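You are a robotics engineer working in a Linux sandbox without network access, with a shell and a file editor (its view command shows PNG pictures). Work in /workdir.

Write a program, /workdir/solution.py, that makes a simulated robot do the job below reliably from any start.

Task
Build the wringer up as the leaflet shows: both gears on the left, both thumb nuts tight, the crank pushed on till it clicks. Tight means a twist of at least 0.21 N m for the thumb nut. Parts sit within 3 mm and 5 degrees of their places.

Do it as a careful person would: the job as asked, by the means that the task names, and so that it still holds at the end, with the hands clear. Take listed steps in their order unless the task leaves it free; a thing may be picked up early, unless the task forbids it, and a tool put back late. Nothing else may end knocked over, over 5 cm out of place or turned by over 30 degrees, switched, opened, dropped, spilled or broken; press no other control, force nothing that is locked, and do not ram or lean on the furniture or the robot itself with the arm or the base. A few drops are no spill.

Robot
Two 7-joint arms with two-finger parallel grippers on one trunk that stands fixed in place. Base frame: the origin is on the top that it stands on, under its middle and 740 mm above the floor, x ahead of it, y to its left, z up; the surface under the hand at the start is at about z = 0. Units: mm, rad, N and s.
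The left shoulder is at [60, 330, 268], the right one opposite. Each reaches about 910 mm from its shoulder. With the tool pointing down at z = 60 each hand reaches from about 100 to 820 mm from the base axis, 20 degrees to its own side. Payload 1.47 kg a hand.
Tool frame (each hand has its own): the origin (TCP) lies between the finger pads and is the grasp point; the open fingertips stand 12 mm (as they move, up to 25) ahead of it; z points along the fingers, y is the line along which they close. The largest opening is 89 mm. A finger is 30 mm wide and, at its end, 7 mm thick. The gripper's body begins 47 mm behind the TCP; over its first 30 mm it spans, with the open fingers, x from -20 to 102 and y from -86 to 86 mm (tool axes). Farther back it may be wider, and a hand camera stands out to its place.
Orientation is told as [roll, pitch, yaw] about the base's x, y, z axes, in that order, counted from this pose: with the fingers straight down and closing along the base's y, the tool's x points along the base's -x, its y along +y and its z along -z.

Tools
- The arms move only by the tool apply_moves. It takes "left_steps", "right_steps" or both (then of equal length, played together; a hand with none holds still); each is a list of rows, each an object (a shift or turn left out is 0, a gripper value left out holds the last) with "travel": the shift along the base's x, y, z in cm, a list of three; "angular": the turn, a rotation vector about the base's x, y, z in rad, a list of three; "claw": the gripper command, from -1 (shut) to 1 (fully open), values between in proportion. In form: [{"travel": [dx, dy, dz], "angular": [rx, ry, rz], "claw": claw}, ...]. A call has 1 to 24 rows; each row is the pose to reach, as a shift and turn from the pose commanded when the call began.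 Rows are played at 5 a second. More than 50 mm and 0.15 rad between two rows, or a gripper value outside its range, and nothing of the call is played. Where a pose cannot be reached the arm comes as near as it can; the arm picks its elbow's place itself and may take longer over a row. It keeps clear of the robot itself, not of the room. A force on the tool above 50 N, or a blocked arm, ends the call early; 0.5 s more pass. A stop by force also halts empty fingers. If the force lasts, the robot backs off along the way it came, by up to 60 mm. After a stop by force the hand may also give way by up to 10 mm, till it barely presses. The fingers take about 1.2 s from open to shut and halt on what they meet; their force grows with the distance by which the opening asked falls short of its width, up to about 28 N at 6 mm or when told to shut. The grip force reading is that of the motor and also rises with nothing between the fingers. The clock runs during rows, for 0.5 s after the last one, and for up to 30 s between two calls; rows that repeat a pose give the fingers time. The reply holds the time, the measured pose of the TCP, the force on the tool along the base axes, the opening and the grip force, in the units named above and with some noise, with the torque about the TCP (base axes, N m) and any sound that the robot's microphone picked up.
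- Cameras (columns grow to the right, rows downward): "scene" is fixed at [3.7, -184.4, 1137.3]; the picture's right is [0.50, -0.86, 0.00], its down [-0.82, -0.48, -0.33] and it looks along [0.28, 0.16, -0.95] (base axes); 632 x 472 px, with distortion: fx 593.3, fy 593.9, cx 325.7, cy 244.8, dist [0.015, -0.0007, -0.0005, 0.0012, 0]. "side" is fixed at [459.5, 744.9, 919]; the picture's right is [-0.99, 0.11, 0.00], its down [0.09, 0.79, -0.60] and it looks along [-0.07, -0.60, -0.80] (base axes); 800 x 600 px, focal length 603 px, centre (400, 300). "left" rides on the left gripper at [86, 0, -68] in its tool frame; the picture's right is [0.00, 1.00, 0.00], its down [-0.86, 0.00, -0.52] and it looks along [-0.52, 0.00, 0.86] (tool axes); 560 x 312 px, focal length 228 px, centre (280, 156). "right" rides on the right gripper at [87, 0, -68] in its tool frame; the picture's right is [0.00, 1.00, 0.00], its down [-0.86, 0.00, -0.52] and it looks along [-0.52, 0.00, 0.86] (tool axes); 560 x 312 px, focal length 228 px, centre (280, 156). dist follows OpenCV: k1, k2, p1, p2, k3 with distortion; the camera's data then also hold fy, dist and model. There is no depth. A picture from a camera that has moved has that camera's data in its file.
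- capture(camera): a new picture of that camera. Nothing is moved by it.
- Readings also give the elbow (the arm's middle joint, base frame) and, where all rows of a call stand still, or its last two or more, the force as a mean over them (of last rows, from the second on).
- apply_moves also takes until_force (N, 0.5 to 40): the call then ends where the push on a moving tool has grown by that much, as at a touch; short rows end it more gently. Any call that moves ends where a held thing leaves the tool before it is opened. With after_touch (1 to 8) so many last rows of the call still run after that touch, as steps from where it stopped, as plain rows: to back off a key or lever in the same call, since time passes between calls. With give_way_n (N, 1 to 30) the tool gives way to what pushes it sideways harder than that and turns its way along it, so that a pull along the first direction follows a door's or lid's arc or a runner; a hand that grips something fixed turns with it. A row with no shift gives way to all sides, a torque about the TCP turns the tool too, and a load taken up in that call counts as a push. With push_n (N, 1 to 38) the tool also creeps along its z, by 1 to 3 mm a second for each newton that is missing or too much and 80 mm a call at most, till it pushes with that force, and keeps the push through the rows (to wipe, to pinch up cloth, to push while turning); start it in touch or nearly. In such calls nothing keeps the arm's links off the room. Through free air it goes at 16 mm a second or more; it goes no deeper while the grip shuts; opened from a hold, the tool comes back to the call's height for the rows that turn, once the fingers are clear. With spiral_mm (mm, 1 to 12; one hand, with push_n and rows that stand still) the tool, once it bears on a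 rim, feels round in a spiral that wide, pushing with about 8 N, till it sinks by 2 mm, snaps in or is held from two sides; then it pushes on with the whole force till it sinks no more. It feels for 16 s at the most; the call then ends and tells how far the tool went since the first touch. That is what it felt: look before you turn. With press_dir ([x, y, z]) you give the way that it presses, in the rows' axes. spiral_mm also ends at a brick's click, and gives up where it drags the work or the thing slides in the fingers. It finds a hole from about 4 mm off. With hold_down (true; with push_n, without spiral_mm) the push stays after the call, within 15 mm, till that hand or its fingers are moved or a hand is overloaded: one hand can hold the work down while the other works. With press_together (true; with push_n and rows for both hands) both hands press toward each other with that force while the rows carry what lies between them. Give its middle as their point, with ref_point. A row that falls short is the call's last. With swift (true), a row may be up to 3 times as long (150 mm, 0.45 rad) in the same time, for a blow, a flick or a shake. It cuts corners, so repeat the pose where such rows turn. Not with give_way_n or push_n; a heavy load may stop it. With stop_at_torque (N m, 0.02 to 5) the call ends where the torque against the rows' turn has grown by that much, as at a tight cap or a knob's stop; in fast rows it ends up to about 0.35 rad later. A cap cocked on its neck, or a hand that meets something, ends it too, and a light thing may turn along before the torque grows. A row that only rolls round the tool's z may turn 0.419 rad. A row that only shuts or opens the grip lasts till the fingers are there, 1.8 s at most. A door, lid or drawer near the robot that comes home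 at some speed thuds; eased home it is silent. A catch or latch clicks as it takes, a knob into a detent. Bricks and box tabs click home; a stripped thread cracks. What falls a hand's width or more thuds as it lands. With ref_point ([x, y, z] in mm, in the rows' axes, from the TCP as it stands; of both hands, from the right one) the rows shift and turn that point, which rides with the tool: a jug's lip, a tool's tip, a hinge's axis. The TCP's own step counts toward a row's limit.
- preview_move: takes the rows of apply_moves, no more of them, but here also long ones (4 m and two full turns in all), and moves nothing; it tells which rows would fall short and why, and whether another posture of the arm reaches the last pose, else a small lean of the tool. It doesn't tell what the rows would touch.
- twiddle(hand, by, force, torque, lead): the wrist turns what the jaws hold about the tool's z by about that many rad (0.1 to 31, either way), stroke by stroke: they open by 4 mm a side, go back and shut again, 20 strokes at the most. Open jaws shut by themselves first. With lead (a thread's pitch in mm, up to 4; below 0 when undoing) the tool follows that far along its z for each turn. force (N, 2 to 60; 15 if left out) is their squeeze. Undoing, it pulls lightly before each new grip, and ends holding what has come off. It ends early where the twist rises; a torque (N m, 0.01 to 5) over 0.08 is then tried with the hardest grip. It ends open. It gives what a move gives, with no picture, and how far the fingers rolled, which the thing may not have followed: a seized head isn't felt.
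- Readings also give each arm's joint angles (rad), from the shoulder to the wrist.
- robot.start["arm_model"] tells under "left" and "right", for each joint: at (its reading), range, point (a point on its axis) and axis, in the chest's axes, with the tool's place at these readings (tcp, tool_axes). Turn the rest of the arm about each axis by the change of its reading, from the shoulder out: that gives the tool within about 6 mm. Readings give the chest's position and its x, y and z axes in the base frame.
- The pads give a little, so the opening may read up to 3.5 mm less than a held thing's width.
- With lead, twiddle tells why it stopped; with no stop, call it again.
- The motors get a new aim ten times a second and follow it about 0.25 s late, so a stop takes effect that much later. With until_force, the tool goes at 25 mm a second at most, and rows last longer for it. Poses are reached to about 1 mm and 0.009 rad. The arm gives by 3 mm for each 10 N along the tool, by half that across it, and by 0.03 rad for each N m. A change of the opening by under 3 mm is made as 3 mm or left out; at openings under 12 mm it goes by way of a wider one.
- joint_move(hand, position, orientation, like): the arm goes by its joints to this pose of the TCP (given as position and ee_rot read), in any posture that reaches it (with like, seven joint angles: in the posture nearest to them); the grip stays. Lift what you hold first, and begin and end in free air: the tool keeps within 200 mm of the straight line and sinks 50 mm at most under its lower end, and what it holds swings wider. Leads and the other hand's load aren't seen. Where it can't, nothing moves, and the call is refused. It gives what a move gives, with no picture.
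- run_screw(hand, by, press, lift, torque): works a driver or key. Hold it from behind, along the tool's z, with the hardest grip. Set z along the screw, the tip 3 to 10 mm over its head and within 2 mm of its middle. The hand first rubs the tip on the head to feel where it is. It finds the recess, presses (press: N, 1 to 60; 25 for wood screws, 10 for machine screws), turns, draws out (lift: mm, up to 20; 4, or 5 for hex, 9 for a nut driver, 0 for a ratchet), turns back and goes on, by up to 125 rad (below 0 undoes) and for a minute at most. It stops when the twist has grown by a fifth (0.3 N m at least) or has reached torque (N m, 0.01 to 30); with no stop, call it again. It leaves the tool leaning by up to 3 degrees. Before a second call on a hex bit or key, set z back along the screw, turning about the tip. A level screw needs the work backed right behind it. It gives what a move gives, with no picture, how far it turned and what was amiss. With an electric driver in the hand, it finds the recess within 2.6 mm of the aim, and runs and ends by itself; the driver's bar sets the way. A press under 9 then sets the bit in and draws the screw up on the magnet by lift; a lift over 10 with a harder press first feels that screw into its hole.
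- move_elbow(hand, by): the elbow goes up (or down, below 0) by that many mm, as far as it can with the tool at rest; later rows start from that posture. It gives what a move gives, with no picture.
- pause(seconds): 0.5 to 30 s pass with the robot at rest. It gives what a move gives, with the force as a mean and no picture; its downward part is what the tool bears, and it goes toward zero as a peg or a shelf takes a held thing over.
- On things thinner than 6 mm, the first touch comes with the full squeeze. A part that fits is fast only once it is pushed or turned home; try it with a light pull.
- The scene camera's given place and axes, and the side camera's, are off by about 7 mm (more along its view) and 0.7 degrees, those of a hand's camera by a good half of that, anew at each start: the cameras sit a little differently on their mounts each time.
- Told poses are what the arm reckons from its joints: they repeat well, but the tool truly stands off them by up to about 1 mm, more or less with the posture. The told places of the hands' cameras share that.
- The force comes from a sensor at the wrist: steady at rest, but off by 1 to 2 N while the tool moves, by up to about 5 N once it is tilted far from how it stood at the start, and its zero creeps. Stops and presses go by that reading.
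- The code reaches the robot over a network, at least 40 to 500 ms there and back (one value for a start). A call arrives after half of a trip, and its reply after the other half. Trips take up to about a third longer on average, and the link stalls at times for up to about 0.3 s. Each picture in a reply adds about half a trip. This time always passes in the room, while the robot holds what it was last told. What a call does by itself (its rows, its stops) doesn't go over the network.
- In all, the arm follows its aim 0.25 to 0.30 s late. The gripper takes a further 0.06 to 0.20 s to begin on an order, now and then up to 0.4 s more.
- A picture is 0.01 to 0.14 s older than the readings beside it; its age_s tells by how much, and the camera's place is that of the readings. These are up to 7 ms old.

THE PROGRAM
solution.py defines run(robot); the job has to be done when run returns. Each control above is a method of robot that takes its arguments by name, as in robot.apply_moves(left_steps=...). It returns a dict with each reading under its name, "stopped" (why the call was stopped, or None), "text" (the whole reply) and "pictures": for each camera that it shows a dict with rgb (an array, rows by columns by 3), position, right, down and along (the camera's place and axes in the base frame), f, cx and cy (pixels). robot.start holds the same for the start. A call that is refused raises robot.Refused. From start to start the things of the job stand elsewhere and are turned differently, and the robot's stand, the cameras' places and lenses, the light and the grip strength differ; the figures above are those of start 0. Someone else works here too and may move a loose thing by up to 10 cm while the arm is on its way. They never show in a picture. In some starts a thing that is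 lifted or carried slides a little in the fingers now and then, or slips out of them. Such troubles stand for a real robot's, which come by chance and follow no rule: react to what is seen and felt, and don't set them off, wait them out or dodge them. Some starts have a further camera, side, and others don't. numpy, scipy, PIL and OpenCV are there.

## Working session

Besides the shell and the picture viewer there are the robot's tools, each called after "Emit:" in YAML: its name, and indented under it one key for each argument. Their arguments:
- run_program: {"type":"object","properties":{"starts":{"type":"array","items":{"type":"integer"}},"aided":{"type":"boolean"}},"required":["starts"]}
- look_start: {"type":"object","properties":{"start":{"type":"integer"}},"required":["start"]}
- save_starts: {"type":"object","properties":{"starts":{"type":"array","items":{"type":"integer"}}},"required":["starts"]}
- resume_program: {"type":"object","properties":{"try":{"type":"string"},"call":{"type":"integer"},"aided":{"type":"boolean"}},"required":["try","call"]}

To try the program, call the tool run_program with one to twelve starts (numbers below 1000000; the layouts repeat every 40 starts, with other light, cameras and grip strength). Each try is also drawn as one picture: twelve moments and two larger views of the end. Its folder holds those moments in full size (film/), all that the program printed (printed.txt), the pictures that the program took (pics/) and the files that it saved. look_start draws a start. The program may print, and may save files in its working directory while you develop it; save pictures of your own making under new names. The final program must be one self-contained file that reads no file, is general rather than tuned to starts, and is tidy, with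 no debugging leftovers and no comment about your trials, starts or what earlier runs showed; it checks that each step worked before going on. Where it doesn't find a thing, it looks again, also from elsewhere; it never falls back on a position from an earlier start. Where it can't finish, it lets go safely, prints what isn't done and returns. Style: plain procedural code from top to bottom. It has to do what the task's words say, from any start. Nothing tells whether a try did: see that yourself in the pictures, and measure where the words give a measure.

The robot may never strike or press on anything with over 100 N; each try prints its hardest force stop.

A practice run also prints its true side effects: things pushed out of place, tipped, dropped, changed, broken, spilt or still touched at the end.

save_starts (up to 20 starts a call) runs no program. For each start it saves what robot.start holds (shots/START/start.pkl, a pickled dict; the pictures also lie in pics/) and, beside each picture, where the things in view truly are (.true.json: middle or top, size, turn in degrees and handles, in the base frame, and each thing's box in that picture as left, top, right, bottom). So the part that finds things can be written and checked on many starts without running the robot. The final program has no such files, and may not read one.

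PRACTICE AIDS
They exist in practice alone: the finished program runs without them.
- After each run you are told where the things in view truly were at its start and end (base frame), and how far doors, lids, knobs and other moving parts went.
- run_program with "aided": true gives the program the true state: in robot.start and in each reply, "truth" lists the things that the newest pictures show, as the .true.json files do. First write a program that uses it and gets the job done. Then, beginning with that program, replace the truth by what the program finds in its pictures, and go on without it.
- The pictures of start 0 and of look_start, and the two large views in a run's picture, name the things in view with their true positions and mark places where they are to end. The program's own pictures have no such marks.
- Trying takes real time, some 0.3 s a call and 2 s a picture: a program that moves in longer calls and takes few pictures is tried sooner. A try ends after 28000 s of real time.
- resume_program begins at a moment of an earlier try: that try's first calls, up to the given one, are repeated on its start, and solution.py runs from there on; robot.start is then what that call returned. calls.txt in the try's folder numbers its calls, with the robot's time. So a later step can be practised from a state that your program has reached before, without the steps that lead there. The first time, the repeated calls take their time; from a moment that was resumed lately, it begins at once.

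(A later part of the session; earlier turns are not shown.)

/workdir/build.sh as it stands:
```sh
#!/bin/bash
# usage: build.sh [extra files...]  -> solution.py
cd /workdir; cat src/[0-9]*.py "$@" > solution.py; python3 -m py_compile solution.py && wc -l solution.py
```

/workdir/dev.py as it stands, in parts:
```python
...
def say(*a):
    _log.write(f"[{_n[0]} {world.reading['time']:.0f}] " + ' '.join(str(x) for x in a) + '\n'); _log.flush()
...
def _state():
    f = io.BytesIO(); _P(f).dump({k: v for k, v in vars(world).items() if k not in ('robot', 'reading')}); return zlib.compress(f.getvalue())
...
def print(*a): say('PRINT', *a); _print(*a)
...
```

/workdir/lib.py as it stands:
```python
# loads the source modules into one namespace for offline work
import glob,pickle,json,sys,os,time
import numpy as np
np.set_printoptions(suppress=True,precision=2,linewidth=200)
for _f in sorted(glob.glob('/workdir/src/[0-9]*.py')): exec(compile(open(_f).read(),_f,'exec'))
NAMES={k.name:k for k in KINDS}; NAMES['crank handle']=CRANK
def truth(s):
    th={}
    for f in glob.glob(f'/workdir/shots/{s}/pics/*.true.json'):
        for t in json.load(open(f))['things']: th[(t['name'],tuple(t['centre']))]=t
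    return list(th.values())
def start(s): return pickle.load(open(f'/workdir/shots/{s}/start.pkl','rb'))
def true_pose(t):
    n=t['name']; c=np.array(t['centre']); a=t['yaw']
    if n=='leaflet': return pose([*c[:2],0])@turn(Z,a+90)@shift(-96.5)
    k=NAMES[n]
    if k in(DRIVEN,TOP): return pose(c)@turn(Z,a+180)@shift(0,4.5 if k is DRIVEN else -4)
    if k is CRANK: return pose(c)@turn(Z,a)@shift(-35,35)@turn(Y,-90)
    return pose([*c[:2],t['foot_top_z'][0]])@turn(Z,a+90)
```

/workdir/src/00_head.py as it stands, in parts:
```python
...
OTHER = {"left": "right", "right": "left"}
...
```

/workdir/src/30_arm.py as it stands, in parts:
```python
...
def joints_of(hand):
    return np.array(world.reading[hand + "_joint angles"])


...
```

```bash
cd /workdir && ls runs/035_start223/ runs/035_start214/ && cat dev.py && cat mkres.py rp.py lg.sh ed.py
```

```text
runs/035_start214/:
calls.txt
ck_00_141.bin
ck_00_156.bin
ck_00_184.bin
ck_00_218.bin
ck_00_245.bin
ck_00_269.bin
ck_00_296.bin
ck_00_323.bin
ck_00_348.bin
ck_00_371.bin
ck_00_396.bin
ck_00_421.bin
ck_00_446.bin
ck_00_473.bin
ck_00_497.bin
ck_00_524.bin
film.png
log.txt
printed.txt
shots.pkl
solution.py

runs/035_start223/:
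calls.txt
ck_00_148.bin
ck_01_188.bin
ck_01_200.bin
ck_02_255.bin
ck_03_323.bin
ck_04_362.bin
ck_05_398.bin
ck_06_439.bin
ck_07_500.bin
ck_08_545.bin
ck_09_579.bin
ck_10_621.bin
ck_11_671.bin
ck_12_721.bin
ck_12_746.bin
ck_13_1003.bin
ck_13_1107.bin
ck_13_1211.bin
ck_13_1233.bin
ck_13_1324.bin
ck_13_812.bin
ck_13_899.bin
ck_14_1472.bin
ck_14_1527.bin
ck_14_1563.bin
film.png
log.txt
printed.txt
solution.py


# ======== development only
import pickle, time, traceback, base64, zlib, io, sys
RESUME = None
_log = open('log.txt', 'w'); _shots = []; _n = [0]
np.set_printoptions(suppress=True, precision=1, linewidth=200)
def say(*a):
    _log.write(f"[{_n[0]} {world.reading['time']:.0f}] " + ' '.join(str(x) for x in a) + '\n'); _log.flush()
def rv(m): return np.r_[m[:3, 3], np.degrees(Rotation.from_matrix(m[:3, :3]).as_rotvec())]
class Spy:
    def __init__(s, r): s.r, s.start, s.Refused = r, r.start, r.Refused
    def __getattr__(s, name):
        def call(**k):
            try: r = getattr(s.r, name)(**k)
            except s.r.Refused as e:
                say('REFUSED', name, k.get('hand'), str(e)[:300])
                if name == 'joint_move':
                    h = k['hand']; g = pose(k['position'], Rotation.from_euler('xyz', k['orientation']).as_matrix() @ FINGERS_DOWN); tr, sp = difference(tool_of(h), g)
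                    say('   from', joints_of(h).round(2).tolist(), 'to', np.round(k['like'], 2).tolist(), 'other', joints_of(OTHER[h]).round(2).tolist(), rv(g))
                    try: say('   preview', s.r.preview_move(**{h + '_steps': [{'travel': (tr / 10).tolist(), 'angular': sp.tolist()}]})['text'][:600].replace('\n', ' / ')); _n[0] += 1
                    except s.r.Refused as e2: say('   preview refused', str(e2)[:200])
                raise
            _n[0] += 1
            if name == 'capture':
                h = k['camera']; _shots.append((_n[0], h, {**r['pictures'][h], 'rgb': cv2.imencode('.png', r['pictures'][h]['rgb'])[1]}, {a: b for a, b in world.reading.items() if a not in ('pictures', 'text')}, r.get('truth')))
            else:
                extra = [l for l in r['text'].split('\n') if not l.startswith(('time:', 'left_', 'right_', 'chest', 'left joints allow', 'right joints allow', 'head pan', 'hardest press', 'stops so far'))]
                if r['stopped'] or extra:
                    h = k.get('hand') or ('left' if 'left_steps' in k else 'right')
                    say('  ', name, h, r[h + '_position'], r[h + '_ft_force'], r[h + '_gripper_width'], '|', ' / '.join(extra)[:400] or r['stopped'])
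            return r
        return call
class _P(pickle.Pickler):
    def persistent_id(s, o):
        for i, k in enumerate(KINDS + [FRAME]):
            if o is k: return ('k', i)
            if o is k.shape: return ('s', i)
class _U(pickle.Unpickler):
    def persistent_load(s, p): k = (KINDS + [FRAME])[p[1]]; return k if p[0] == 'k' else k.shape
def _state():
    f = io.BytesIO(); _P(f).dump({k: v for k, v in vars(world).items() if k not in ('robot', 'reading')}); return zlib.compress(f.getvalue())
def _restore(b): vars(world).update(_U(io.BytesIO(zlib.decompress(b))).load())
_marks = []
def _err(p):
    c = [t for s in _shots[-2:] if s[0] >= _n[0] - 1 for t in s[4] or [] if t['name'].startswith(p.kind.name)]
    if not c: return ''
    m = middle(p); t = min(c, key=lambda t: np.linalg.norm(t['centre'] - m))
    return f"ERR {m - t['centre']} yaw {t['yaw']} tilt {t.get('tilt')}"
def _wrap(name, after, before=None):
    f = globals()[name]
    def g(*a, **k):
        t = time.process_time(); m = before(*a, **k) if before else None
        if name in ('measure_grip', 'inspect', 'pick_up', 'look_closely', 'find_again'): _marks.append((name, _n[0], _state()))
        r = f(*a, **k); x = after(r, m, *a, **k)
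        if x is not None: say(name, x, f'cpu {time.process_time() - t:.1f}')
        return r
    globals()[name] = g
def _step_start(step):
    say('=====', step.name); open(f'ck_{STEPS.index(step):02d}_{_n[0]}.bin', 'wb').write(_state())
_wrap('do_step', lambda r, m, s: 'ok', _step_start)
_wrap('identify', lambda r, m, v, p, k, f: f'{len(v)} views at {p}: {r.kind.name} {r.support:.2f} {middle(r)} up {r.pose[2, :3]}')
_wrap('calibrate', lambda r, m, v: f"{rv(world.frame.pose)} {rv(world.mounts['left'])} {rv(world.mounts['right'])}")
_wrap('pick_up', lambda r, m, p, plan: f'{p.kind.name} {plan.hand} sup {p.support:.2f} moved {(p.pose - m)[:3, 3]} width {p.width} cost {plan.cost:.1f} lean {np.degrees(np.arccos(min(1, -plan.path[0][2, 2]))):.0f}', lambda p, plan: p.pose)
_wrap('put_down', lambda r, m, p, plan: f'{p.kind.name} at {plan.path[-1][:3, 3]}')
_wrap('measure_grip', lambda r, m, p, h: f'{len(h)} sup {p.support:.2f} change {rv(invert(m) @ p.grip)} at {rv(invert(world.frame.pose) @ p.pose)} {_err(p)}', lambda p, h: p.grip)
_wrap('post_watcher', lambda r, m, p, plan: f'{r} cam {(outlook(r[0]).camera[:3, 3] - middle(p)).round()}')
_fits = []
_wrap('fit_to_frame', lambda r, *a, **k: _fits.append(r))
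_wrap('inspect', lambda r, m, p, s, h: f'{rv(invert(p.pose) @ next((x.pose for x in _fits[::-1] if x.support == p.support), p.pose))} sup {p.support:.2f} {_err(p)}')
_wrap('insert', lambda r, m, p, s, *a: f'at {rv(invert(world.frame.pose) @ tool_of(p.hand) @ p.grip)} F {world.reading[p.hand + "_ft_force"]}')
_wrap('plan_relay', lambda r, m, *a: r is not None)
_wrap('drag', lambda r, m, p: f'{r} {p.kind.name} from {m} to {middle(p)}', lambda p: middle(p))
_wrap('plan_rescue', lambda r, m, *a: r is not None)
_wrap('route', lambda r, m, *a: 'none' if len(r) == 0 else None)
_wrap('examine', lambda r, m, v, p, *a: f'{p.support:.2f} {(p.pose - m)[:3, 3]}' if a and a[0] == (4, 3, 2) else None, lambda v, p, *a: p.pose)
_wrap('find_again', lambda r, m, p: p.kind.name)
_print = print
def print(*a): say('PRINT', *a); _print(*a)
_run = run
def run(robot):
    global wake_up, map_table
    t = time.time(); world.reading = robot.start
    if RESUME:
        def wake_up(r):
            _restore(base64.b64decode(RESUME[2])); world.robot = r; _n[0] = RESUME[1]; del STEPS[:RESUME[0]]
            world.reading = r.pause(seconds=0.5); world.commanded = {h: tool_of(h) for h in HANDS}
            for p in world.parts: p.shape = p.kind.shape
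            map_hazards()
            if not hasattr(world, 'trail'): world.trail = dict.fromkeys(HANDS, [])
            for a in world.arms.values(): a.limits[:, 4] = -WRIST_ROLL, WRIST_ROLL
            world.parking = {h: plan_parking(h) for h in HANDS}
        def map_table(): pass
    try: _run(Spy(robot))
    except BaseException: say(traceback.format_exc()); _print(traceback.format_exc()[-600:])
    say('END real', round(time.time() - t), 'cpu', round(time.process_time()))
    pickle.dump((_shots, _marks), open('shots.pkl', 'wb'))
_wrap('tighten', lambda r, m, *a: r)
_wrap('centre_on_nut', lambda r, m, h, s, z: f'{z:.1f} moved {(tool_of(h) - m)[:3, 3]}', lambda h, s, z: tool_of(h))
def _tilts(tag):
    snap(*HANDS)
    th = {(t['name'], tuple(t['centre'])): t for s in _shots[-2:] for t in s[4] or []}
    f = np.round(world.frame.pose[:3, 3], -1)
    say('TILTS', tag, [(n.split()[-2 if 'roller' in n or 'crank' in n else -1][:6], (np.array(c) - f).astype(int).tolist(), t.get('tilt')) for (n, c), t in sorted(th.items()) if n.startswith(('pressure', 'driven', 'top roller', 'crank'))])
_wrap('crank_offset', lambda r, m, *a: np.round(r, 1))
def _final():
    for k in range(2):
        target = carry(world.frame.pose, np.array([0, (110, -110)[k], 148.]))
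        h = HANDS[k]; plans = [p for reach in (150, 190) for dip in (5, 15, 30) for roll in (0, 180) for hd in (0, 15, -15) if (p := aim(h, camera_pose(target, reach, (-90, 90)[k] + hd, dip, roll)))]
        view_from(plans); _tilts('end ' + h); park(h)
_retire = retire
def retire(hand):
    _retire(hand)
    if hand == 'right' and world.parts and all(p.fitted and p.sure for p in world.parts): _final()
_wrap('draw_clear', lambda r, m, p, plan: None if r is plan else f'slid {(r.lie - plan.lie)[:3, 3]}')
_wrap('fit_at_seat', lambda r, m, v, p, s: f'{len(v)} views sup {r.support:.2f} off {rv(invert(world.frame.pose @ s.seat) @ r.pose)}' if len(v) > 2 else None)
_wrap('take_over', lambda r, m, p, s: s.name)
_wrap('dropped_in', lambda r, m, p, s: f'{r} sure {p.sure} at {rv(invert(world.frame.pose @ s.seat) @ p.pose)}' if m != _n[0] else None, lambda p, s: _n[0])
import sys,base64,glob
run,call=sys.argv[1:3]; f=glob.glob(f'runs/{run}/ck_*_{call}.bin')[0]; si=int(f.split('ck_')[1][:2])
open('res.py','w').write(f"\nRESUME = ({si}, {call}, {base64.b64encode(open(f,'rb').read()).decode()!r})\n")
# offline replay of a dev run
from lib import *
import zlib,io,__main__
class _U(pickle.Unpickler):
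    def persistent_load(s, p): k = (KINDS + [FRAME])[p[1]]; return k if p[0] == 'k' else k.shape
def rv(m): return np.r_[m[:3, 3], np.degrees(Rotation.from_matrix(m[:3, :3]).as_rotvec())]
def restore(b): world.trail=dict.fromkeys(HANDS,[]); vars(world).update(_U(io.BytesIO(zlib.decompress(b))).load())
def load(run):
    shots,marks=pickle.load(open(f'/workdir/runs/{run}/shots.pkl','rb'))
    return shots,marks
def pic(sh): return {**sh[2],'rgb':cv2.imdecode(sh[2]['rgb'],1)}
def view_of(sh):
    world.reading=sh[3]; v=make_view(sh[1],pic(sh)); v.rgb=pic(sh)['rgb']; v.truth=sh[4]; v.n=sh[0]; return v
def at(shots,marks,name,n):
    "restore the last mark of that name at or before call n; give the first group of views after it"
    m=[m for m in marks if m[0]==name and m[1]<=n][-1]; restore(m[2])
    g=[s for s in shots if s[0]>m[1]]; vs=[g[0]]+[s for s in g[1:2] if s[0]==g[0][0]+1]
    return [view_of(s) for s in vs]
def overlay(v,things,k=3,others=(),box=None,dots=True):
    im=cv2.resize(v.rgb[...,::-1],None,fx=k,fy=k,interpolation=cv2.INTER_CUBIC); allp=[]
    for i,t in enumerate(things):
        e=visible_edges(v,t,[o for o in (*things,*others) if o is not t])
        if i==0: allp=e.pixels
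        if dots:
          for p,c in zip(e.pixels,e.contour):
            cv2.circle(im,tuple(np.round((p+.5)*k*4-2).astype(int)),4,[(255,0,255) if c else (255,255,0),(0,255,255)][min(i,1)],-1,shift=2)
    if box and len(allp):
        c=(allp.min(0)+allp.max(0))/2*k; x0=int(np.clip(c[0]-box[0]/2,0,im.shape[1]-box[0])); y0=int(np.clip(c[1]-box[1]/2,0,im.shape[0]-box[1])); im=im[y0:y0+box[1],x0:x0+box[0]]
    elif box: im=cv2.resize(im,box)
    return im
def mosaic(ims,cols,name='v/a.png',k=1):
    ims=[cv2.resize(i,None,fx=k,fy=k,interpolation=cv2.INTER_AREA if k<1 else cv2.INTER_CUBIC) if k!=1 else i for i in ims]
    while len(ims)%cols: ims.append(0*ims[0])
    cv2.imwrite(name,np.vstack([np.hstack(ims[i:i+cols]) for i in range(0,len(ims),cols)]))
def held(): return next(p for p in world.load.values() if p)
def tr(v,name): return [(t['centre'],t['yaw'],t.get('tilt')) for t in v.truth or [] if t['name']==name]
#!/bin/bash
# lg.sh run [from-pattern] [width]
sed -n "/${2:-=====}/,\$p" /workdir/runs/$1/log.txt | sed -e 's/ cpu [0-9.]*$//' -e 's/  */ /g' -e 's/\[ /[/g' -e 's/: the force on the tool changed by as much as was asked.*/ GUARD/' -e 's/stopped in row \([0-9]*\) ([a-z]* hand)/row \1/' -e 's/measure_grip/mg/' -e 's/apply_moves/am/' | grep -v 'do_step ok' | cut -c1-${3:-200}
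def sub(p,*pairs):
    p=p if '.' in p else next(__import__('glob').iglob(f'/workdir/src/{p}*.py')); s=open(p).read()
    for a,b in zip(pairs[::2],pairs[1::2]):
        assert s.count(a)==1,(p,s.count(a),a[:70]); s=s.replace(a,b)
    open(p,'w').write(s)
def cut(p,start,end,new):
    "replace from the text start up to (not including) the text end"
    p=p if '.' in p else next(__import__('glob').iglob(f'/workdir/src/{p}*.py')); s=open(p).read()
    assert s.count(start)==1,(p,s.count(start),start); i=s.index(start); j=len(s) if end is None else s.index(end,i+1)
    open(p,'w').write(s[:i]+new+s[j:])
```

```bash
cd /workdir && sed -n 740,775p runs/035_start223/calls.txt | cut -c1-260; grep -n "stopped on its way" runs/035_start223/log.txt
```

```text
740 1693.1 s joint_move
741 1694.3 s joint_move
742 1695.4 s joint_move
743 1696.8 s joint_move
744 1698.1 s joint_move
745 1699.3 s joint_move
746 1700.8 s joint_move
747 1703.2 s joint_move
748 1705.7 s apply_moves
749 1707.0 s pause
750 1707.3 s capture
751 1710.5 s joint_move
752 1712.4 s joint_move
753 1715.7 s joint_move
754 1717.7 s apply_moves
755 1719.0 s pause
756 1719.3 s capture
757 1723.1 s joint_move
758 1724.4 s pause
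759 1724.8 s capture
760 1736.9 s joint_move
761 1738.2 s pause
762 1738.5 s capture
763 1744.0 s joint_move
764 1748.0 s joint_move
765 1750.3 s joint_move
766 1751.6 s pause
767 1751.9 s capture
768 1756.8 s joint_move
769 1759.2 s joint_move
770 1763.3 s joint_move
771 1765.7 s joint_move
772 1768.3 s joint_move
773 1769.6 s pause
774 1769.8 s capture
775 1773.2 s apply_moves
```

```bash
cd /workdir && ./lg.sh 035_start223 "===== near feed" 330 | head -90
```

```text
[721 1656] ===== near feed board
[730 1675] examine 0.99 [0.2 0.3 -0.3]
[735 1684] pick_up feed board left sup 0.99 moved [0.1 -0.3 0.4] width 42.0 cost 0.2 lean 0
[746 1699] joint_move left [242.9, -249.4, 181.4] [0.9, 1.2, 0.7] 12.9 | heard: thud / stopped (left hand): the held thing left the tool; the commanded pose is now the measured one
[746 1701] PRINT near feed board: the feed board left the left hand
[746 1701] ===== near feed board
[759 1724] fit_at_seat 3 views sup 0.02 off [-0.5 -0. 0.2 -0.1 0.2 0.1]
[759 1724] dropped_in False sure False at [-28.2 1.2 69.7 0.2 -23.8 -0.1]
[767 1752] identify 1 views at [212.5 -258.3 0. ]: feed board 0.99 [216.7 -256.3 4.7] up [-0. -0. 1.]
[769 1757] joint_move left [279.8, -164.6, 183.4] [1.1, -1.3, 1.0] 88.8 | stopped (left hand): the force on the tool passed its limit at 61 N (the readings are from after the stop); the commanded pose is now the measured one
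[774 1770] identify 2 views at [212.5 -258.3 0. ]: feed board 0.98 [216. -256.5 7.1] up [0.1 -0. 1. ]
[774 1770] find_again feed board
[782 1785] examine 0.99 [-0.1 -0.6 -0.2]
[787 1794] pick_up feed board left sup 0.99 moved [0.2 -1. 0. ] width 42.0 cost 0.2 lean 1
[796 1815] post_watcher ['right', 'left'] cam [-129. -321. 322.]
[799 1817] mg 2 sup 0.93 change [-1.2 0.7 0. -0.2 -0.3 0.1] at [-84.9 1.5 155.8 0. -24.8 -0. ] 
[804 1824] mg 2 sup 0.93 change [0.3 -0.1 -0. 0. 0.8 -0.1] at [-60.7 -0.5 106.7 -0.1 -23.8 0. ] 
[806 1828] insert at [-57.9 -1. 97.5 -0.1 -24.2 -0.1] F [-1.4, 0.6, 0.5]
[812 1834] inspect [0.2 -0.7 0.5 0. 0.3 -0. ] sup 0.90 
[812 1834] ===== far feed board
[812 1834] plan_relay True
[821 1857] examine 0.99 [0.4 -0.7 -0.3]
[823 1859] am right [191.3, -152.1, 30.0] [0.1, -0.1, 0.7] 58.0 | row 2 GUARD
[827 1870] pick_up feed board right sup 0.99 moved [0.4 2.1 -2.1] width 42.3 cost 1.0 lean 35
[831 1877] am right [174.9, -50.1, 32.3] [0.2, 0.2, -0.4] 42.0 | row 7 GUARD
[841 1898] identify 1 views at [174.7 -156.1 0. ]: feed board 0.99 [174.3 -157.8 4.3] up [-0. -0. 1.]
[844 1905] identify 2 views at [174.7 -156.1 0. ]: feed board 0.99 [173.5 -157.5 6.5] up [0.1 -0. 1. ]
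[844 1905] put_down feed board at [175. -51.6 30.3]
[844 1905] plan_relay True
[854 1934] examine 0.99 [-0.2 -0.7 -0.5]
[859 1944] pick_up feed board right sup 0.99 moved [1. 1.3 -1.5] width 42.0 cost 0.9 lean 35
[862 1949] am right [174.5, -150.5, 30.6] [0.5, 0.1, 0.2] 42.0 | row 7 GUARD
[871 1970] identify 1 views at [174.5 -155.3 0. ]: feed board 0.98 [173.6 -157.4 4.3] up [0. -0. 1.]
[874 1976] identify 2 views at [174.5 -155.3 0. ]: feed board 0.99 [172.7 -157.1 6.7] up [0.1 -0. 1. ]
[874 1976] put_down feed board at [175. -151.6 30.3]
[874 1976] plan_relay True
[881 1999] examine 0.99 [-0.2 0.5 -0.7]
[886 2008] pick_up feed board left sup 0.99 moved [1. 0.1 -1.3] width 42.0 cost 0.6 lean 20
[889 2012] am left [174.7, -157.6, 29.9] [0.7, 0.8, 0.5] 42.0 | row 7 GUARD
[896 2026] identify 1 views at [174.6 -155.2 0. ]: feed board 0.99 [174. -156.1 4.2] up [-0. -0. 1.]
[899 2032] identify 2 views at [174.6 -155.2 0. ]: feed board 0.99 [173.1 -156. 6.5] up [0.1 -0. 1. ]
[899 2032] put_down feed board at [175. -158. 29.5]
[899 2032] PRINT far feed board: no way was found to bring the far feed board to its place
[899 2032] ===== far feed board
[910 2059] identify 1 views at [172.5 -158.3 0. ]: feed board 0.98 [173.8 -156.3 4.5] up [-0. -0. 1.]
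[913 2067] identify 2 views at [172.5 -158.3 0. ]: feed board 0.99 [173.1 -156. 6.9] up [0.1 -0. 1. ]
[913 2067] find_again feed board
[913 2067] plan_relay True
[923 2096] examine 0.99 [0. -0.6 -0.6]
[928 2105] pick_up feed board right sup 0.99 moved [0.9 1.7 -1.6] width 42.0 cost 0.9 lean 35
[931 2110] am right [175.5, -151.0, 30.4] [0.2, 0.3, -0.1] 42.0 | row 6 GUARD
[940 2129] identify 1 views at [175.5 -155.9 0. ]: feed board 0.99 [174.4 -157.6 4.5] up [-0. -0. 1.]
[943 2136] identify 2 views at [175.5 -155.9 0. ]: feed board 0.99 [173.7 -157.3 6.7] up [0.1 -0. 1. ]
[943 2136] put_down feed board at [175. -151.6 30.3]
[943 2136] plan_relay True
[953 2164] examine 0.99 [-0.3 -0.1 -0.6]
[958 2173] pick_up feed board right sup 0.99 moved [0.7 0.9 -1.5] width 42.0 cost 0.9 lean 35
[961 2178] am right [175.1, -151.2, 30.1] [-0.1, 0.4, -0.7] 42.0 | row 7 GUARD
[970 2197] identify 1 views at [175. -155.9 0. ]: feed board 0.98 [174.1 -157.7 4.5] up [-0. -0. 1.]
[973 2204] identify 2 views at [175. -155.9 0. ]: feed board 0.99 [173.3 -157.5 6.7] up [0.1 -0. 1. ]
[973 2204] put_down feed board at [175. -151.6 30.3]
[973 2204] plan_relay True
[983 2233] examine 0.99 [-0.2 -0.4 -0.5]
[988 2243] pick_up feed board right sup 0.99 moved [0.9 1.1 -1.7] width 42.0 cost 0.9 lean 35
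[991 2248] am right [175.7, -151.0, 30.6] [0.2, 0.1, -0.2] 42.0 | row 7 GUARD
[1000 2267] identify 1 views at [175.5 -156.1 0. ]: feed board 0.99 [174.5 -157.4 4.5] up [-0. -0. 1.]
[1003 2274] identify 2 views at [175.5 -156.1 0. ]: feed board 0.99 [173.7 -157. 6.6] up [0.1 -0. 1. ]
[1003 2274] put_down feed board at [175. -151.6 30.3]
[1003 2274] PRINT far feed board: no way was found to bring the far feed board to its place
[1003 2274] ===== far feed board
[1014 2302] identify 1 views at [172.5 -160.8 0. ]: feed board 0.99 [174.6 -157.2 4.2] up [0. 0. 1.]
[1017 2308] identify 2 views at [172.5 -160.8 0. ]: feed board 0.99 [173.8 -157. 6.5] up [0.1 -0. 1. ]
[1017 2308] find_again feed board
[1017 2308] plan_relay True
[1027 2337] examine 0.99 [-0.3 -0.6 -0.8]
[1032 2347] pick_up feed board right sup 0.99 moved [0.8 1.6 -1.1] width 42.0 cost 0.9 lean 35
[1035 2352] am right [175.3, -151.4, 30.3] [0.1, -0.1, -0.6] 42.0 | row 6 GUARD
[1044 2370] identify 1 views at [175.3 -155.9 0. ]: feed board 0.99 [174.6 -157.7 4.3] up [0. -0. 1.]
[1047 2377] identify 2 views at [175.3 -155.9 0. ]: feed board 0.99 [173.7 -157.4 6.5] up [0.1 -0. 1. ]
[1047 2377] put_down feed board at [175. -151.6 30.3]
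[1047 2377] plan_relay True
[1057 2407] examine 0.99 [-0.5 -1.6 -0.9]
[1062 2417] pick_up feed board right sup 0.99 moved [1.1 1.6 -1.2] width 42.0 cost 0.9 lean 35
[1065 2422] am right [174.7, -150.6, 31.1] [0.1, 0.3, -0.3] 42.0 | row 6 GUARD
[1074 2440] identify 1 views at [174.8 -155.1 0. ]: feed board 0.99 [173.9 -156.8 4.4] up [0. -0. 1.]
[1077 2447] identify 2 views at [174.8 -155.1 0. ]: feed board 1.00 [173.1 -156.6 6.7] up [0.1 -0. 1. ]
[1077 2447] put_down feed board at [175. -151.6 30.3]
[1077 2447] plan_relay True
[1087 2477] examine 0.99 [-0.2 -0.9 -0.7]
[1092 2487] pick_up feed board right sup 0.99 moved [1.3 1.6 -1.5] width 42.0 cost 0.9 lean 35
```

View /workdir/runs/035_start223/film.png

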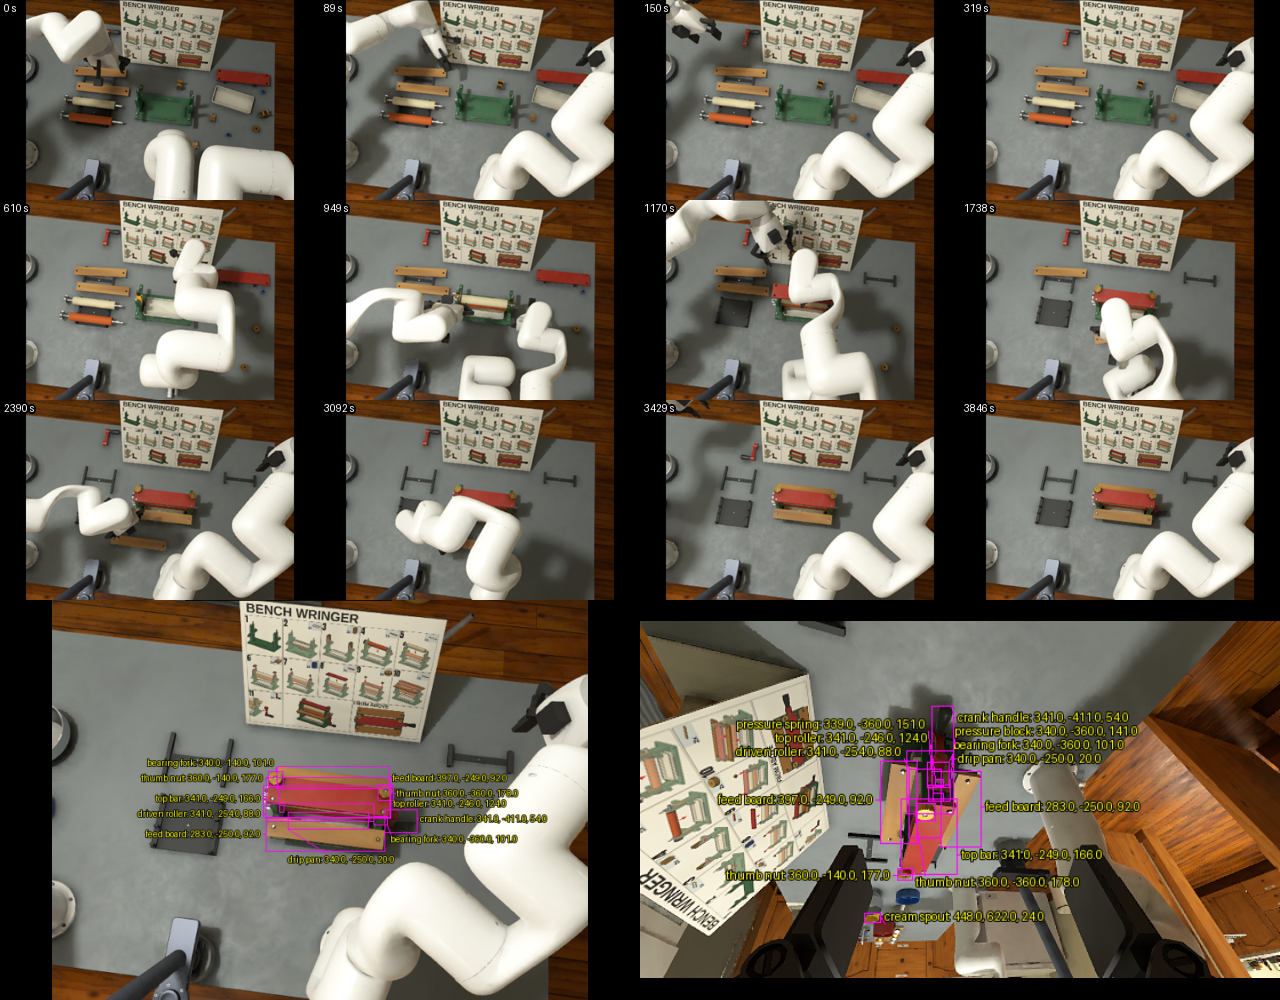

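```bash
cd /workdir && python3 mkres.py 035_start223 746 && cat > jlog.py <<'EOF'

_act = act
def act(control, **k):
    if control == 'joint_move':
        before = joints_of(k['hand'])
        r = _act(control, **k)
        say('JM', k['hand'], 'from', before.round(2).tolist(), 'like', np.round(k['like'], 2).tolist(), 'got', joints_of(k['hand']).round(2).tolist(), 'other', joints_of(OTHER[k['hand']]).round(2).tolist(), r['stopped'])
        if r['stopped']: open('knock.bin', 'wb').write(_state()); say(r['text'])
        if _n[0] > 850: raise KeyboardInterrupt
        return r
    return _act(control, **k)
EOF
./build.sh dev.py res.py jlog.py
```

```text
2399 solution.py
```

Emit:
resume_program:
  try: "035_start223"
  call: 746

```text
start 223: the program ran to its end; ended at 1916 s after 108 calls; force stops 0; side effects: wr board0 is still touched; picture: runs/036_start223/film.png
truly, at the start (base frame, mm): drip pan middle [423.0, -555.0, 10.0], turned -102.0 degrees; bearing fork middle [370.0, -693.0, 25.0], turned -156.0 degrees; bearing fork middle [461.0, -307.0, 25.0], turned -99.0 degrees; driven roller middle [249.0, 61.0, 30.0], turned -180.0 degrees; top roller middle [323.0, 69.0, 30.0], turned -180.0 degrees; pressure block middle [195.0, -406.0, 11.0], turned -72.0 degrees; pressure block middle [327.0, -471.0, 11.0], turned -94.0 degrees; pressure spring middle [258.0, -545.0, 9.0], turned 175.0 degrees; pressure spring middle [479.0, -692.0, 9.0], turned -85.0 degrees; top bar middle [536.0, -595.0, 17.0], turned -89.0 degrees; feed board middle [398.0, 45.0, 16.0], turned -89.0 degrees; feed board middle [480.0, 72.0, 16.0], turned -86.0 degrees; thumb nut middle [127.0, -621.0, 7.0], turned 91.0 degrees; thumb nut middle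 [301.0, -666.0, 7.0], turned -160.0 degrees; crank handle middle [669.0, 55.0, 12.0], turned 1.0 degrees; leaflet middle [650.0, -231.0, 133.0], turned -90.0 degrees
truly, at the end (base frame, mm): drip pan middle [340.0, -250.0, 20.0], turned -90.0 degrees; bearing fork middle [340.0, -140.0, 101.0], turned -90.0 degrees; bearing fork middle [340.0, -360.0, 101.0], turned -90.0 degrees; driven roller middle [339.0, -255.0, 88.0], turned 0.0 degrees; top roller middle [340.0, -246.0, 124.0], turned -180.0 degrees; pressure block middle [340.0, -360.0, 141.0], turned -90.0 degrees; pressure block middle [340.0, -140.0, 141.0], turned -90.0 degrees; pressure spring middle [339.0, -359.0, 150.0], turned -156.0 degrees; pressure spring middle [338.0, -139.0, 150.0], turned -66.0 degrees; top bar middle [341.0, -249.0, 166.0], turned -90.0 degrees; feed board middle [175.0, -134.0, 89.0], turned -90.0 degrees; feed board middle [283.0, -250.0, 92.0], turned -90.0 degrees; thumb nut middle [360.0, -360.0, 178.0], turned 137.0 degrees; thumb nut middle [360.0, -140.0, 178.0], turned -84.0 degrees; crank handle middle [669.0, 55.0, 12.0], turned 1.0 degrees; milk hopper middle [445.0, 445.0, 34.0], turned -90.0 degrees
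  r = f(*a, **k); x = after(r, m, *a, **k)
  File "solution.py", line 1718, in put_down
    go_in(plan)
    ~~~~~^^^^^^
  File "solution.py", line 1625, in go_in
    go(plan)
    ~~^^^^^^
  File "solution.py", line 803, in go
    if travel(plan, 3):
       ~~~~~~^^^^^^^^^
  File "solution.py", line 784, in travel
    reply = act("joint_move", hand=hand, position=tool[:3, 3].tolist(), orientation=angles.tolist(),
                like=joints.tolist())
  File "solution.py", line 2397, in act
    if _n[0] > 850: raise KeyboardInterrupt
                    ^^^^^^^^^^^^^^^^^^^^^^^
KeyboardInterrupt
```

```bash
cd /workdir && ./lg.sh 036_start223 "=====" 330 | head -60
```

```text
[747 1701] ===== near feed board
[748 1703] JM left from [1.39, 0.46, 0.0, 1.63, -0.5, 1.04, 0.07] like [1.15, 0.21, 0.0, 1.77, 0.2, 0.83, -0.52] got [1.16, 0.22, 0.0, 1.77, 0.19, 0.83, -0.52] other [1.29, -0.16, -1.88, 1.5, -0.01, 1.9, 0.71] None
[752 1711] JM left from [1.16, 0.22, 0.0, 1.77, 0.19, 0.83, -0.52] like [1.09, 0.02, -1.07, 1.52, 0.13, 1.27, -0.05] got [0.96, 0.02, -0.93, 1.52, 0.13, 1.27, -0.04] other [1.29, -0.16, -1.88, 1.5, -0.01, 1.9, 0.71] None
[753 1714] JM left from [0.96, 0.02, -0.93, 1.52, 0.13, 1.27, -0.04] like [1.3, -0.15, -1.9, 1.5, 0.0, 1.9, 0.7] got [1.25, -0.18, -1.82, 1.5, -0.02, 1.9, 0.72] other [1.29, -0.17, -1.88, 1.5, -0.01, 1.9, 0.71] None
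[754 1717] JM right from [1.29, -0.17, -1.88, 1.5, -0.01, 1.9, 0.71] like [0.39, -0.78, -0.01, 2.57, 0.01, 1.29, -0.41] got [0.39, -0.78, -0.01, 2.58, 0.02, 1.29, -0.41] other [1.24, -0.18, -1.82, 1.5, -0.02, 1.9, 0.72] None
[758 1725] JM right from [0.39, -0.78, -0.01, 2.58, 0.02, 1.29, -0.41] like [0.45, -0.9, -0.0, 2.62, 0.05, 1.44, -1.92] got [0.48, -0.91, -0.02, 2.62, 0.04, 1.44, -1.9] other [1.24, -0.18, -1.82, 1.5, -0.02, 1.9, 0.72] None
[760 1726] fit_at_seat 3 views sup 0.00 off [-0.2 -0. 0. 0. 0. 0.4]
[760 1726] dropped_in False sure False at [-28.2 1.2 69.7 0.2 -23.8 -0.1]
[761 1736] JM right from [0.48, -0.9, -0.01, 2.62, 0.04, 1.44, -1.9] like [0.64, -1.26, -0.02, 2.72, 0.02, 1.72, -2.51] got [0.64, -1.26, -0.02, 2.72, 0.02, 1.72, -2.51] other [1.24, -0.18, -1.82, 1.5, -0.02, 1.9, 0.72] None
[764 1743] JM right from [0.64, -1.25, -0.02, 2.72, 0.02, 1.72, -2.51] like [1.3, -0.15, -1.9, 1.5, 0.0, 1.9, 0.7] got [1.27, -0.18, -1.85, 1.5, -0.02, 1.9, 0.72] other [1.24, -0.18, -1.82, 1.5, -0.02, 1.9, 0.72] None
[765 1746] JM left from [1.24, -0.18, -1.82, 1.5, -0.02, 1.9, 0.72] like [1.28, 0.01, -0.69, 1.71, 0.18, 1.03, 0.44] got [1.42, 0.01, -0.83, 1.71, 0.18, 1.04, 0.44] other [1.27, -0.18, -1.85, 1.5, -0.02, 1.9, 0.72] None
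[766 1748] JM left from [1.42, 0.01, -0.83, 1.71, 0.18, 1.04, 0.44] like [1.32, 0.26, 0.01, 1.97, 0.16, 0.56, -0.36] got [1.29, 0.26, 0.04, 1.97, 0.16, 0.56, -0.36] other [1.27, -0.18, -1.85, 1.5, -0.02, 1.9, 0.72] None
[768 1750] identify 1 views at [195. -263.3 0. ]: feed board 0.99 [199. -264.8 4.6] up [0. -0. 1.]
[769 1754] JM left from [1.29, 0.26, 0.04, 1.97, 0.16, 0.56, -0.36] like [1.0, 0.09, -0.15, 2.43, -0.54, -0.83, -0.07] got [0.96, 0.08, -0.12, 2.43, -0.55, -0.82, -0.06] other [1.27, -0.18, -1.85, 1.5, -0.02, 1.9, 0.72] None
[770 1755] JM left from [0.96, 0.08, -0.12, 2.43, -0.55, -0.82, -0.06] like [1.03, 0.32, -0.02, 2.66, -0.63, -0.9, 0.12] got [0.99, 0.33, 0.02, 2.67, -0.6, -0.91, 0.09] other [1.27, -0.18, -1.85, 1.5, -0.02, 1.9, 0.72] None
[772 1756] identify 2 views at [195. -263.3 0. ]: feed board 0.99 [199. -264.8 4.3] up [0. -0. 1.]
[772 1756] find_again feed board
[774 1763] JM left from [0.98, 0.32, 0.03, 2.66, -0.62, -0.89, 0.1] like [0.96, 0.08, -0.12, 2.43, -0.55, -0.82, -0.06] got [0.89, 0.09, -0.04, 2.43, -0.56, -0.82, -0.06] other [1.27, -0.18, -1.85, 1.5, -0.02, 1.9, 0.72] None
[775 1767] JM left from [0.89, 0.09, -0.04, 2.43, -0.56, -0.82, -0.06] like [0.49, 0.22, 0.05, 2.09, 0.01, 0.85, -0.96] got [0.51, 0.22, 0.03, 2.08, 0.01, 0.85, -0.96] other [1.27, -0.18, -1.85, 1.5, -0.02, 1.9, 0.72] None
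[780 1772] examine 0.99 [-0.3 -0.1 -0.3]
[785 1782] pick_up feed board left sup 0.99 moved [0.3 -1.3 0.1] width 42.0 cost 0.2 lean 1
[786 1785] JM left from [0.5, 0.22, 0.05, 2.09, 0.01, 0.85, -0.96] like [0.65, 0.1, 0.0, 2.1, -0.11, 0.84, -0.74] got [0.58, 0.1, 0.08, 2.09, -0.13, 0.85, -0.73] other [1.27, -0.18, -1.85, 1.5, -0.02, 1.9, 0.72] None
[787 1786] JM left from [0.58, 0.1, 0.08, 2.09, -0.13, 0.85, -0.73] like [0.81, -0.02, -0.05, 2.11, -0.23, 0.84, -0.53] got [0.64, -0.02, 0.12, 2.11, -0.23, 0.84, -0.53] other [1.27, -0.18, -1.85, 1.5, -0.02, 1.9, 0.72] None
[788 1788] JM left from [0.64, -0.02, 0.12, 2.11, -0.23, 0.84, -0.53] like [0.83, -0.01, 0.01, 2.09, -0.11, 0.89, -0.44] got [0.67, -0.0, 0.16, 2.09, -0.11, 0.89, -0.44] other [1.27, -0.18, -1.85, 1.5, -0.02, 1.9, 0.72] None
[789 1789] JM left from [0.67, -0.0, 0.16, 2.09, -0.11, 0.89, -0.44] like [0.85, 0.0, 0.06, 2.07, 0.01, 0.94, -0.35] got [0.71, 0.0, 0.2, 2.07, 0.01, 0.94, -0.35] other [1.27, -0.18, -1.85, 1.5, -0.02, 1.9, 0.72] None
[790 1790] JM left from [0.71, 0.0, 0.2, 2.07, 0.01, 0.94, -0.35] like [0.87, 0.02, 0.11, 2.06, 0.13, 0.99, -0.26] got [0.74, 0.02, 0.25, 2.05, 0.12, 1.0, -0.26] other [1.27, -0.18, -1.85, 1.5, -0.02, 1.9, 0.72] None
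[791 1791] JM left from [0.74, 0.02, 0.25, 2.05, 0.12, 1.0, -0.26] like [0.9, 0.03, 0.16, 2.04, 0.26, 1.04, -0.17] got [0.77, 0.02, 0.29, 2.04, 0.25, 1.04, -0.17] other [1.27, -0.18, -1.85, 1.5, -0.02, 1.9, 0.72] None
[792 1792] JM left from [0.77, 0.02, 0.29, 2.04, 0.25, 1.04, -0.17] like [0.92, 0.04, 0.21, 2.02, 0.38, 1.09, -0.09] got [0.8, 0.04, 0.33, 2.02, 0.37, 1.1, -0.08] other [1.27, -0.18, -1.85, 1.5, -0.02, 1.9, 0.72] None
[793 1794] JM left from [0.8, 0.04, 0.33, 2.02, 0.37, 1.1, -0.08] like [1.16, 0.25, 0.1, 1.83, -0.05, 1.06, -0.01] got [1.15, 0.25, 0.12, 1.83, -0.06, 1.06, -0.0] other [1.27, -0.18, -1.85, 1.5, -0.02, 1.9, 0.72] None
[794 1795] JM left from [1.15, 0.25, 0.12, 1.83, -0.06, 1.06, -0.0] like [1.41, 0.46, -0.02, 1.63, -0.49, 1.03, 0.07] got [1.38, 0.46, 0.03, 1.63, -0.51, 1.04, 0.08] other [1.27, -0.18, -1.85, 1.5, -0.02, 1.9, 0.72] None
[795 1805] JM right from [1.27, -0.18, -1.85, 1.5, -0.02, 1.9, 0.72] like [2.1, -1.02, -1.52, 1.89, -0.36, 2.01, -2.2] got [2.1, -1.03, -1.51, 1.9, -0.37, 2.01, -2.19] other [1.38, 0.46, 0.03, 1.63, -0.5, 1.04, 0.08] None
[795 1805] post_watcher ['right', 'left'] cam [-129. -321. 322.]
[798 1806] mg 2 sup 0.90 change [-0.8 1. -0.3 0.2 -1. 0. ] at [-84.3 1. 155.8 0.4 -25.5 -0.1] 
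[803 1813] mg 2 sup 0.87 change [0.2 0. 0.3 0.2 1. -0. ] at [-61. -0.4 106.4 -0.1 -23.5 0.1] 
[805 1816] insert at [-57.5 0.1 97.5 0.1 -24.2 0. ] F [-0.9, 1.1, -0.2]
[811 1822] inspect [0.4 0. 0.5 0.1 0.1 -0. ] sup 0.94 
[811 1822] ===== far feed board
[811 1822] plan_relay True
[813 1832] JM left from [1.37, 0.46, 0.04, 1.63, -0.52, 1.03, 0.09] like [1.37, 0.23, -0.08, 1.84, -0.45, 0.49, 0.15] got [1.31, 0.23, -0.01, 1.84, -0.48, 0.49, 0.18] other [2.1, -1.03, -1.51, 1.89, -0.37, 2.01, -2.19] None
[814 1835] JM left from [1.31, 0.23, -0.01, 1.84, -0.48, 0.49, 0.18] like [1.08, 0.23, 0.04, 2.77, -0.4, -0.73, 0.06] got [1.06, 0.22, 0.06, 2.77, -0.39, -0.73, 0.06] other [2.1, -1.03, -1.51, 1.89, -0.37, 2.01, -2.19] None
[819 1841] examine 0.99 [-0.4 0.8 0.1]
[824 1850] pick_up feed board left sup 0.99 moved [0.1 -0.6 0.1] width 42.0 cost 1.2 lean 50
[825 1852] JM left from [1.03, 0.22, 0.1, 2.75, -0.38, -0.71, 0.05] like [0.92, 0.15, 0.03, 2.9, -0.6, -0.79, 0.03] got [0.9, 0.16, 0.04, 2.9, -0.6, -0.79, 0.03] other [2.09, -1.03, -1.51, 1.9, -0.37, 2.01, -2.19] None
[826 1853] JM left from [0.9, 0.16, 0.04, 2.9, -0.6, -0.79, 0.03] like [0.8, 0.08, -0.04, 3.04, -0.83, -0.86, 0.02] got [0.79, 0.08, -0.03, 3.05, -0.82, -0.87, 0.01] other [2.1, -1.03, -1.51, 1.89, -0.37, 2.01, -2.19] None
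[828 1857] am left [175.6, -50.2, 29.7] [1.1, -0.3, 0.6] 42.0 | row 6 GUARD
[832 1866] JM left from [0.76, 0.07, 0.01, 3.03, -0.83, -0.84, 0.05] like [1.02, -0.02, -0.0, 2.8, -0.71, -0.54, -0.36] got [0.88, -0.02, 0.13, 2.8, -0.72, -0.55, -0.36] other [2.09, -1.03, -1.51, 1.89, -0.37, 2.01, -2.19] None
[833 1868] JM left from [0.88, -0.02, 0.13, 2.8, -0.72, -0.55, -0.36] like [1.31, -0.07, -0.0, 2.38, 0.2, 0.48, -0.41] got [1.14, -0.07, 0.17, 2.39, 0.22, 0.47, -0.43] other [2.09, -1.03, -1.51, 1.89, -0.37, 2.01, -2.19] None
[836 1871] identify 1 views at [175.5 -156.6 0. ]: feed board 0.99 [175.1 -156.4 4.3] up [0. -0. 1.]
[837 1877] JM left from [1.14, -0.07, 0.17, 2.39, 0.22, 0.48, -0.43] like [1.28, 0.09, 0.0, 2.08, -0.05, 1.0, 2.1] got [1.09, 0.1, 0.19, 2.08, -0.07, 1.0, 2.11] other [2.1, -1.03, -1.51, 1.89, -0.37, 2.01, -2.19] None
[839 1878] identify 2 views at [175.5 -156.6 0. ]: feed board 0.99 [174.5 -156.1 6.3] up [0.1 -0. 1. ]
[839 1878] put_down feed board at [175. -49.4 29.1]
[839 1878] plan_relay True
[841 1893] JM left from [1.09, 0.1, 0.19, 2.08, -0.07, 1.0, 2.11] like [1.27, -0.08, -0.62, 1.63, -0.04, 1.53, 1.31] got [1.12, -0.07, -0.48, 1.63, -0.02, 1.53, 1.3] other [2.09, -1.03, -1.51, 1.9, -0.37, 2.01, -2.19] None
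[842 1896] JM left from [1.12, -0.07, -0.48, 1.63, -0.02, 1.53, 1.3] like [1.3, -0.15, -1.9, 1.5, 0.0, 1.9, 0.7] got [1.24, -0.18, -1.81, 1.5, -0.03, 1.9, 0.73] other [2.09, -1.03, -1.51, 1.89, -0.37, 2.01, -2.19] None
[843 1899] JM right from [2.09, -1.03, -1.51, 1.89, -0.37, 2.01, -2.19] like [1.23, -0.14, 0.01, 2.55, -0.19, 1.31, -0.23] got [1.2, -0.13, 0.03, 2.55, -0.19, 1.31, -0.23] other [1.24, -0.18, -1.81, 1.5, -0.03, 1.9, 0.73] None
[848 1905] examine 0.99 [-0.2 0.6 -0.3]
[853 1914] pick_up feed board right sup 0.99 moved [0.8 0.4 -1.4] width 42.0 cost 0.9 lean 35
[854 1916] JM right from [1.16, -0.14, 0.04, 2.55, -0.17, 1.32, -0.3] like [1.23, -0.13, 0.01, 2.55, -0.19, 1.31, -0.23] got [1.17, -0.13, 0.06, 2.55, -0.19, 1.31, -0.24] other [1.24, -0.18, -1.81, 1.5, -0.03, 1.9, 0.73] None
[854 1916] Traceback (most recent call last):
 File "solution.py", line 2362, in run
```

```bash
cd /workdir && cat > solution.py <<'EOF'
def run(robot):
    print(robot.start["text"])
EOF
```

```text
(no output)
```

Emit:
resume_program:
  try: "035_start223"
  call: 768

```text
start 223: the program ran to its end; ended at 1755 s after 0 calls; force stops 0; side effects: none; picture: runs/037_start223/film.png
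truly, at the start (base frame, mm): drip pan middle [423.0, -555.0, 10.0], turned -102.0 degrees; bearing fork middle [370.0, -693.0, 25.0], turned -156.0 degrees; bearing fork middle [461.0, -307.0, 25.0], turned -99.0 degrees; driven roller middle [249.0, 61.0, 30.0], turned -180.0 degrees; top roller middle [323.0, 69.0, 30.0], turned -180.0 degrees; pressure block middle [195.0, -406.0, 11.0], turned -72.0 degrees; pressure block middle [327.0, -471.0, 11.0], turned -94.0 degrees; pressure spring middle [258.0, -545.0, 9.0], turned 175.0 degrees; pressure spring middle [479.0, -692.0, 9.0], turned -85.0 degrees; top bar middle [536.0, -595.0, 17.0], turned -89.0 degrees; feed board middle [398.0, 45.0, 16.0], turned -89.0 degrees; feed board middle [480.0, 72.0, 16.0], turned -86.0 degrees; thumb nut middle [127.0, -621.0, 7.0], turned 91.0 degrees; thumb nut middle [301.0, -666.0, 7.0], turned -160.0 degrees; crank handle middle [669.0, 55.0, 12.0], turned 1.0 degrees; leaflet middle [650.0, -231.0, 133.0], turned -90.0 degrees
truly, at the end (base frame, mm): drip pan middle [340.0, -250.0, 20.0], turned -90.0 degrees; bearing fork middle [340.0, -140.0, 101.0], turned -90.0 degrees; bearing fork middle [340.0, -360.0, 101.0], turned -90.0 degrees; driven roller middle [339.0, -255.0, 88.0], turned 0.0 degrees; top roller middle [340.0, -246.0, 124.0], turned -180.0 degrees; pressure block middle [340.0, -360.0, 141.0], turned -90.0 degrees; pressure block middle [340.0, -140.0, 141.0], turned -90.0 degrees; pressure spring middle [339.0, -359.0, 151.0], turned -156.0 degrees; top bar middle [341.0, -249.0, 166.0], turned -90.0 degrees; feed board middle [229.0, -198.0, 4.0], turned -77.0 degrees; feed board middle [480.0, 72.0, 16.0], turned -86.0 degrees; thumb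 nut middle [360.0, -360.0, 178.0], turned 137.0 degrees; thumb nut middle [360.0, -140.0, 178.0], turned -84.0 degrees; crank handle middle [669.0, 55.0, 12.0], turned 1.0 degrees
time: 1754.8
left_position: [275.7, -235.5, 434.0]
left_ee_rot: [-1.799, 0.701, -0.007]
left_ft_force: [1.4, -2.0, 0.4]
left_moment: [0.08, -0.01, -0.22]
left_gripper_width: 88.5
left_grasp_force: 0.2
left_joint angles: [1.396, -0.127, -0.262, 2.215, 2.7, 0.742, 2.637]
left_elbow: [76.0, 319.8, 565.0]
right_position: [384.0, -573.2, 383.3]
right_ee_rot: [0.087, -0.324, 1.85]
right_ft_force: [0.3, 0.4, -0.5]
right_moment: [-0.08, 0.03, 0.04]
right_gripper_width: 88.8
right_grasp_force: 0.0
right_joint angles: [1.253, -0.162, -1.843, 1.504, -0.01, 1.897, 0.707]
right_elbow: [89.0, -403.9, 555.0]
chest position: [0.1, 0.2, 268.0]
chest axes: [[1.0, 0.0, 0.0], [0.0, 1.0, 0.0], [0.0, 0.0, 1.0]]
```

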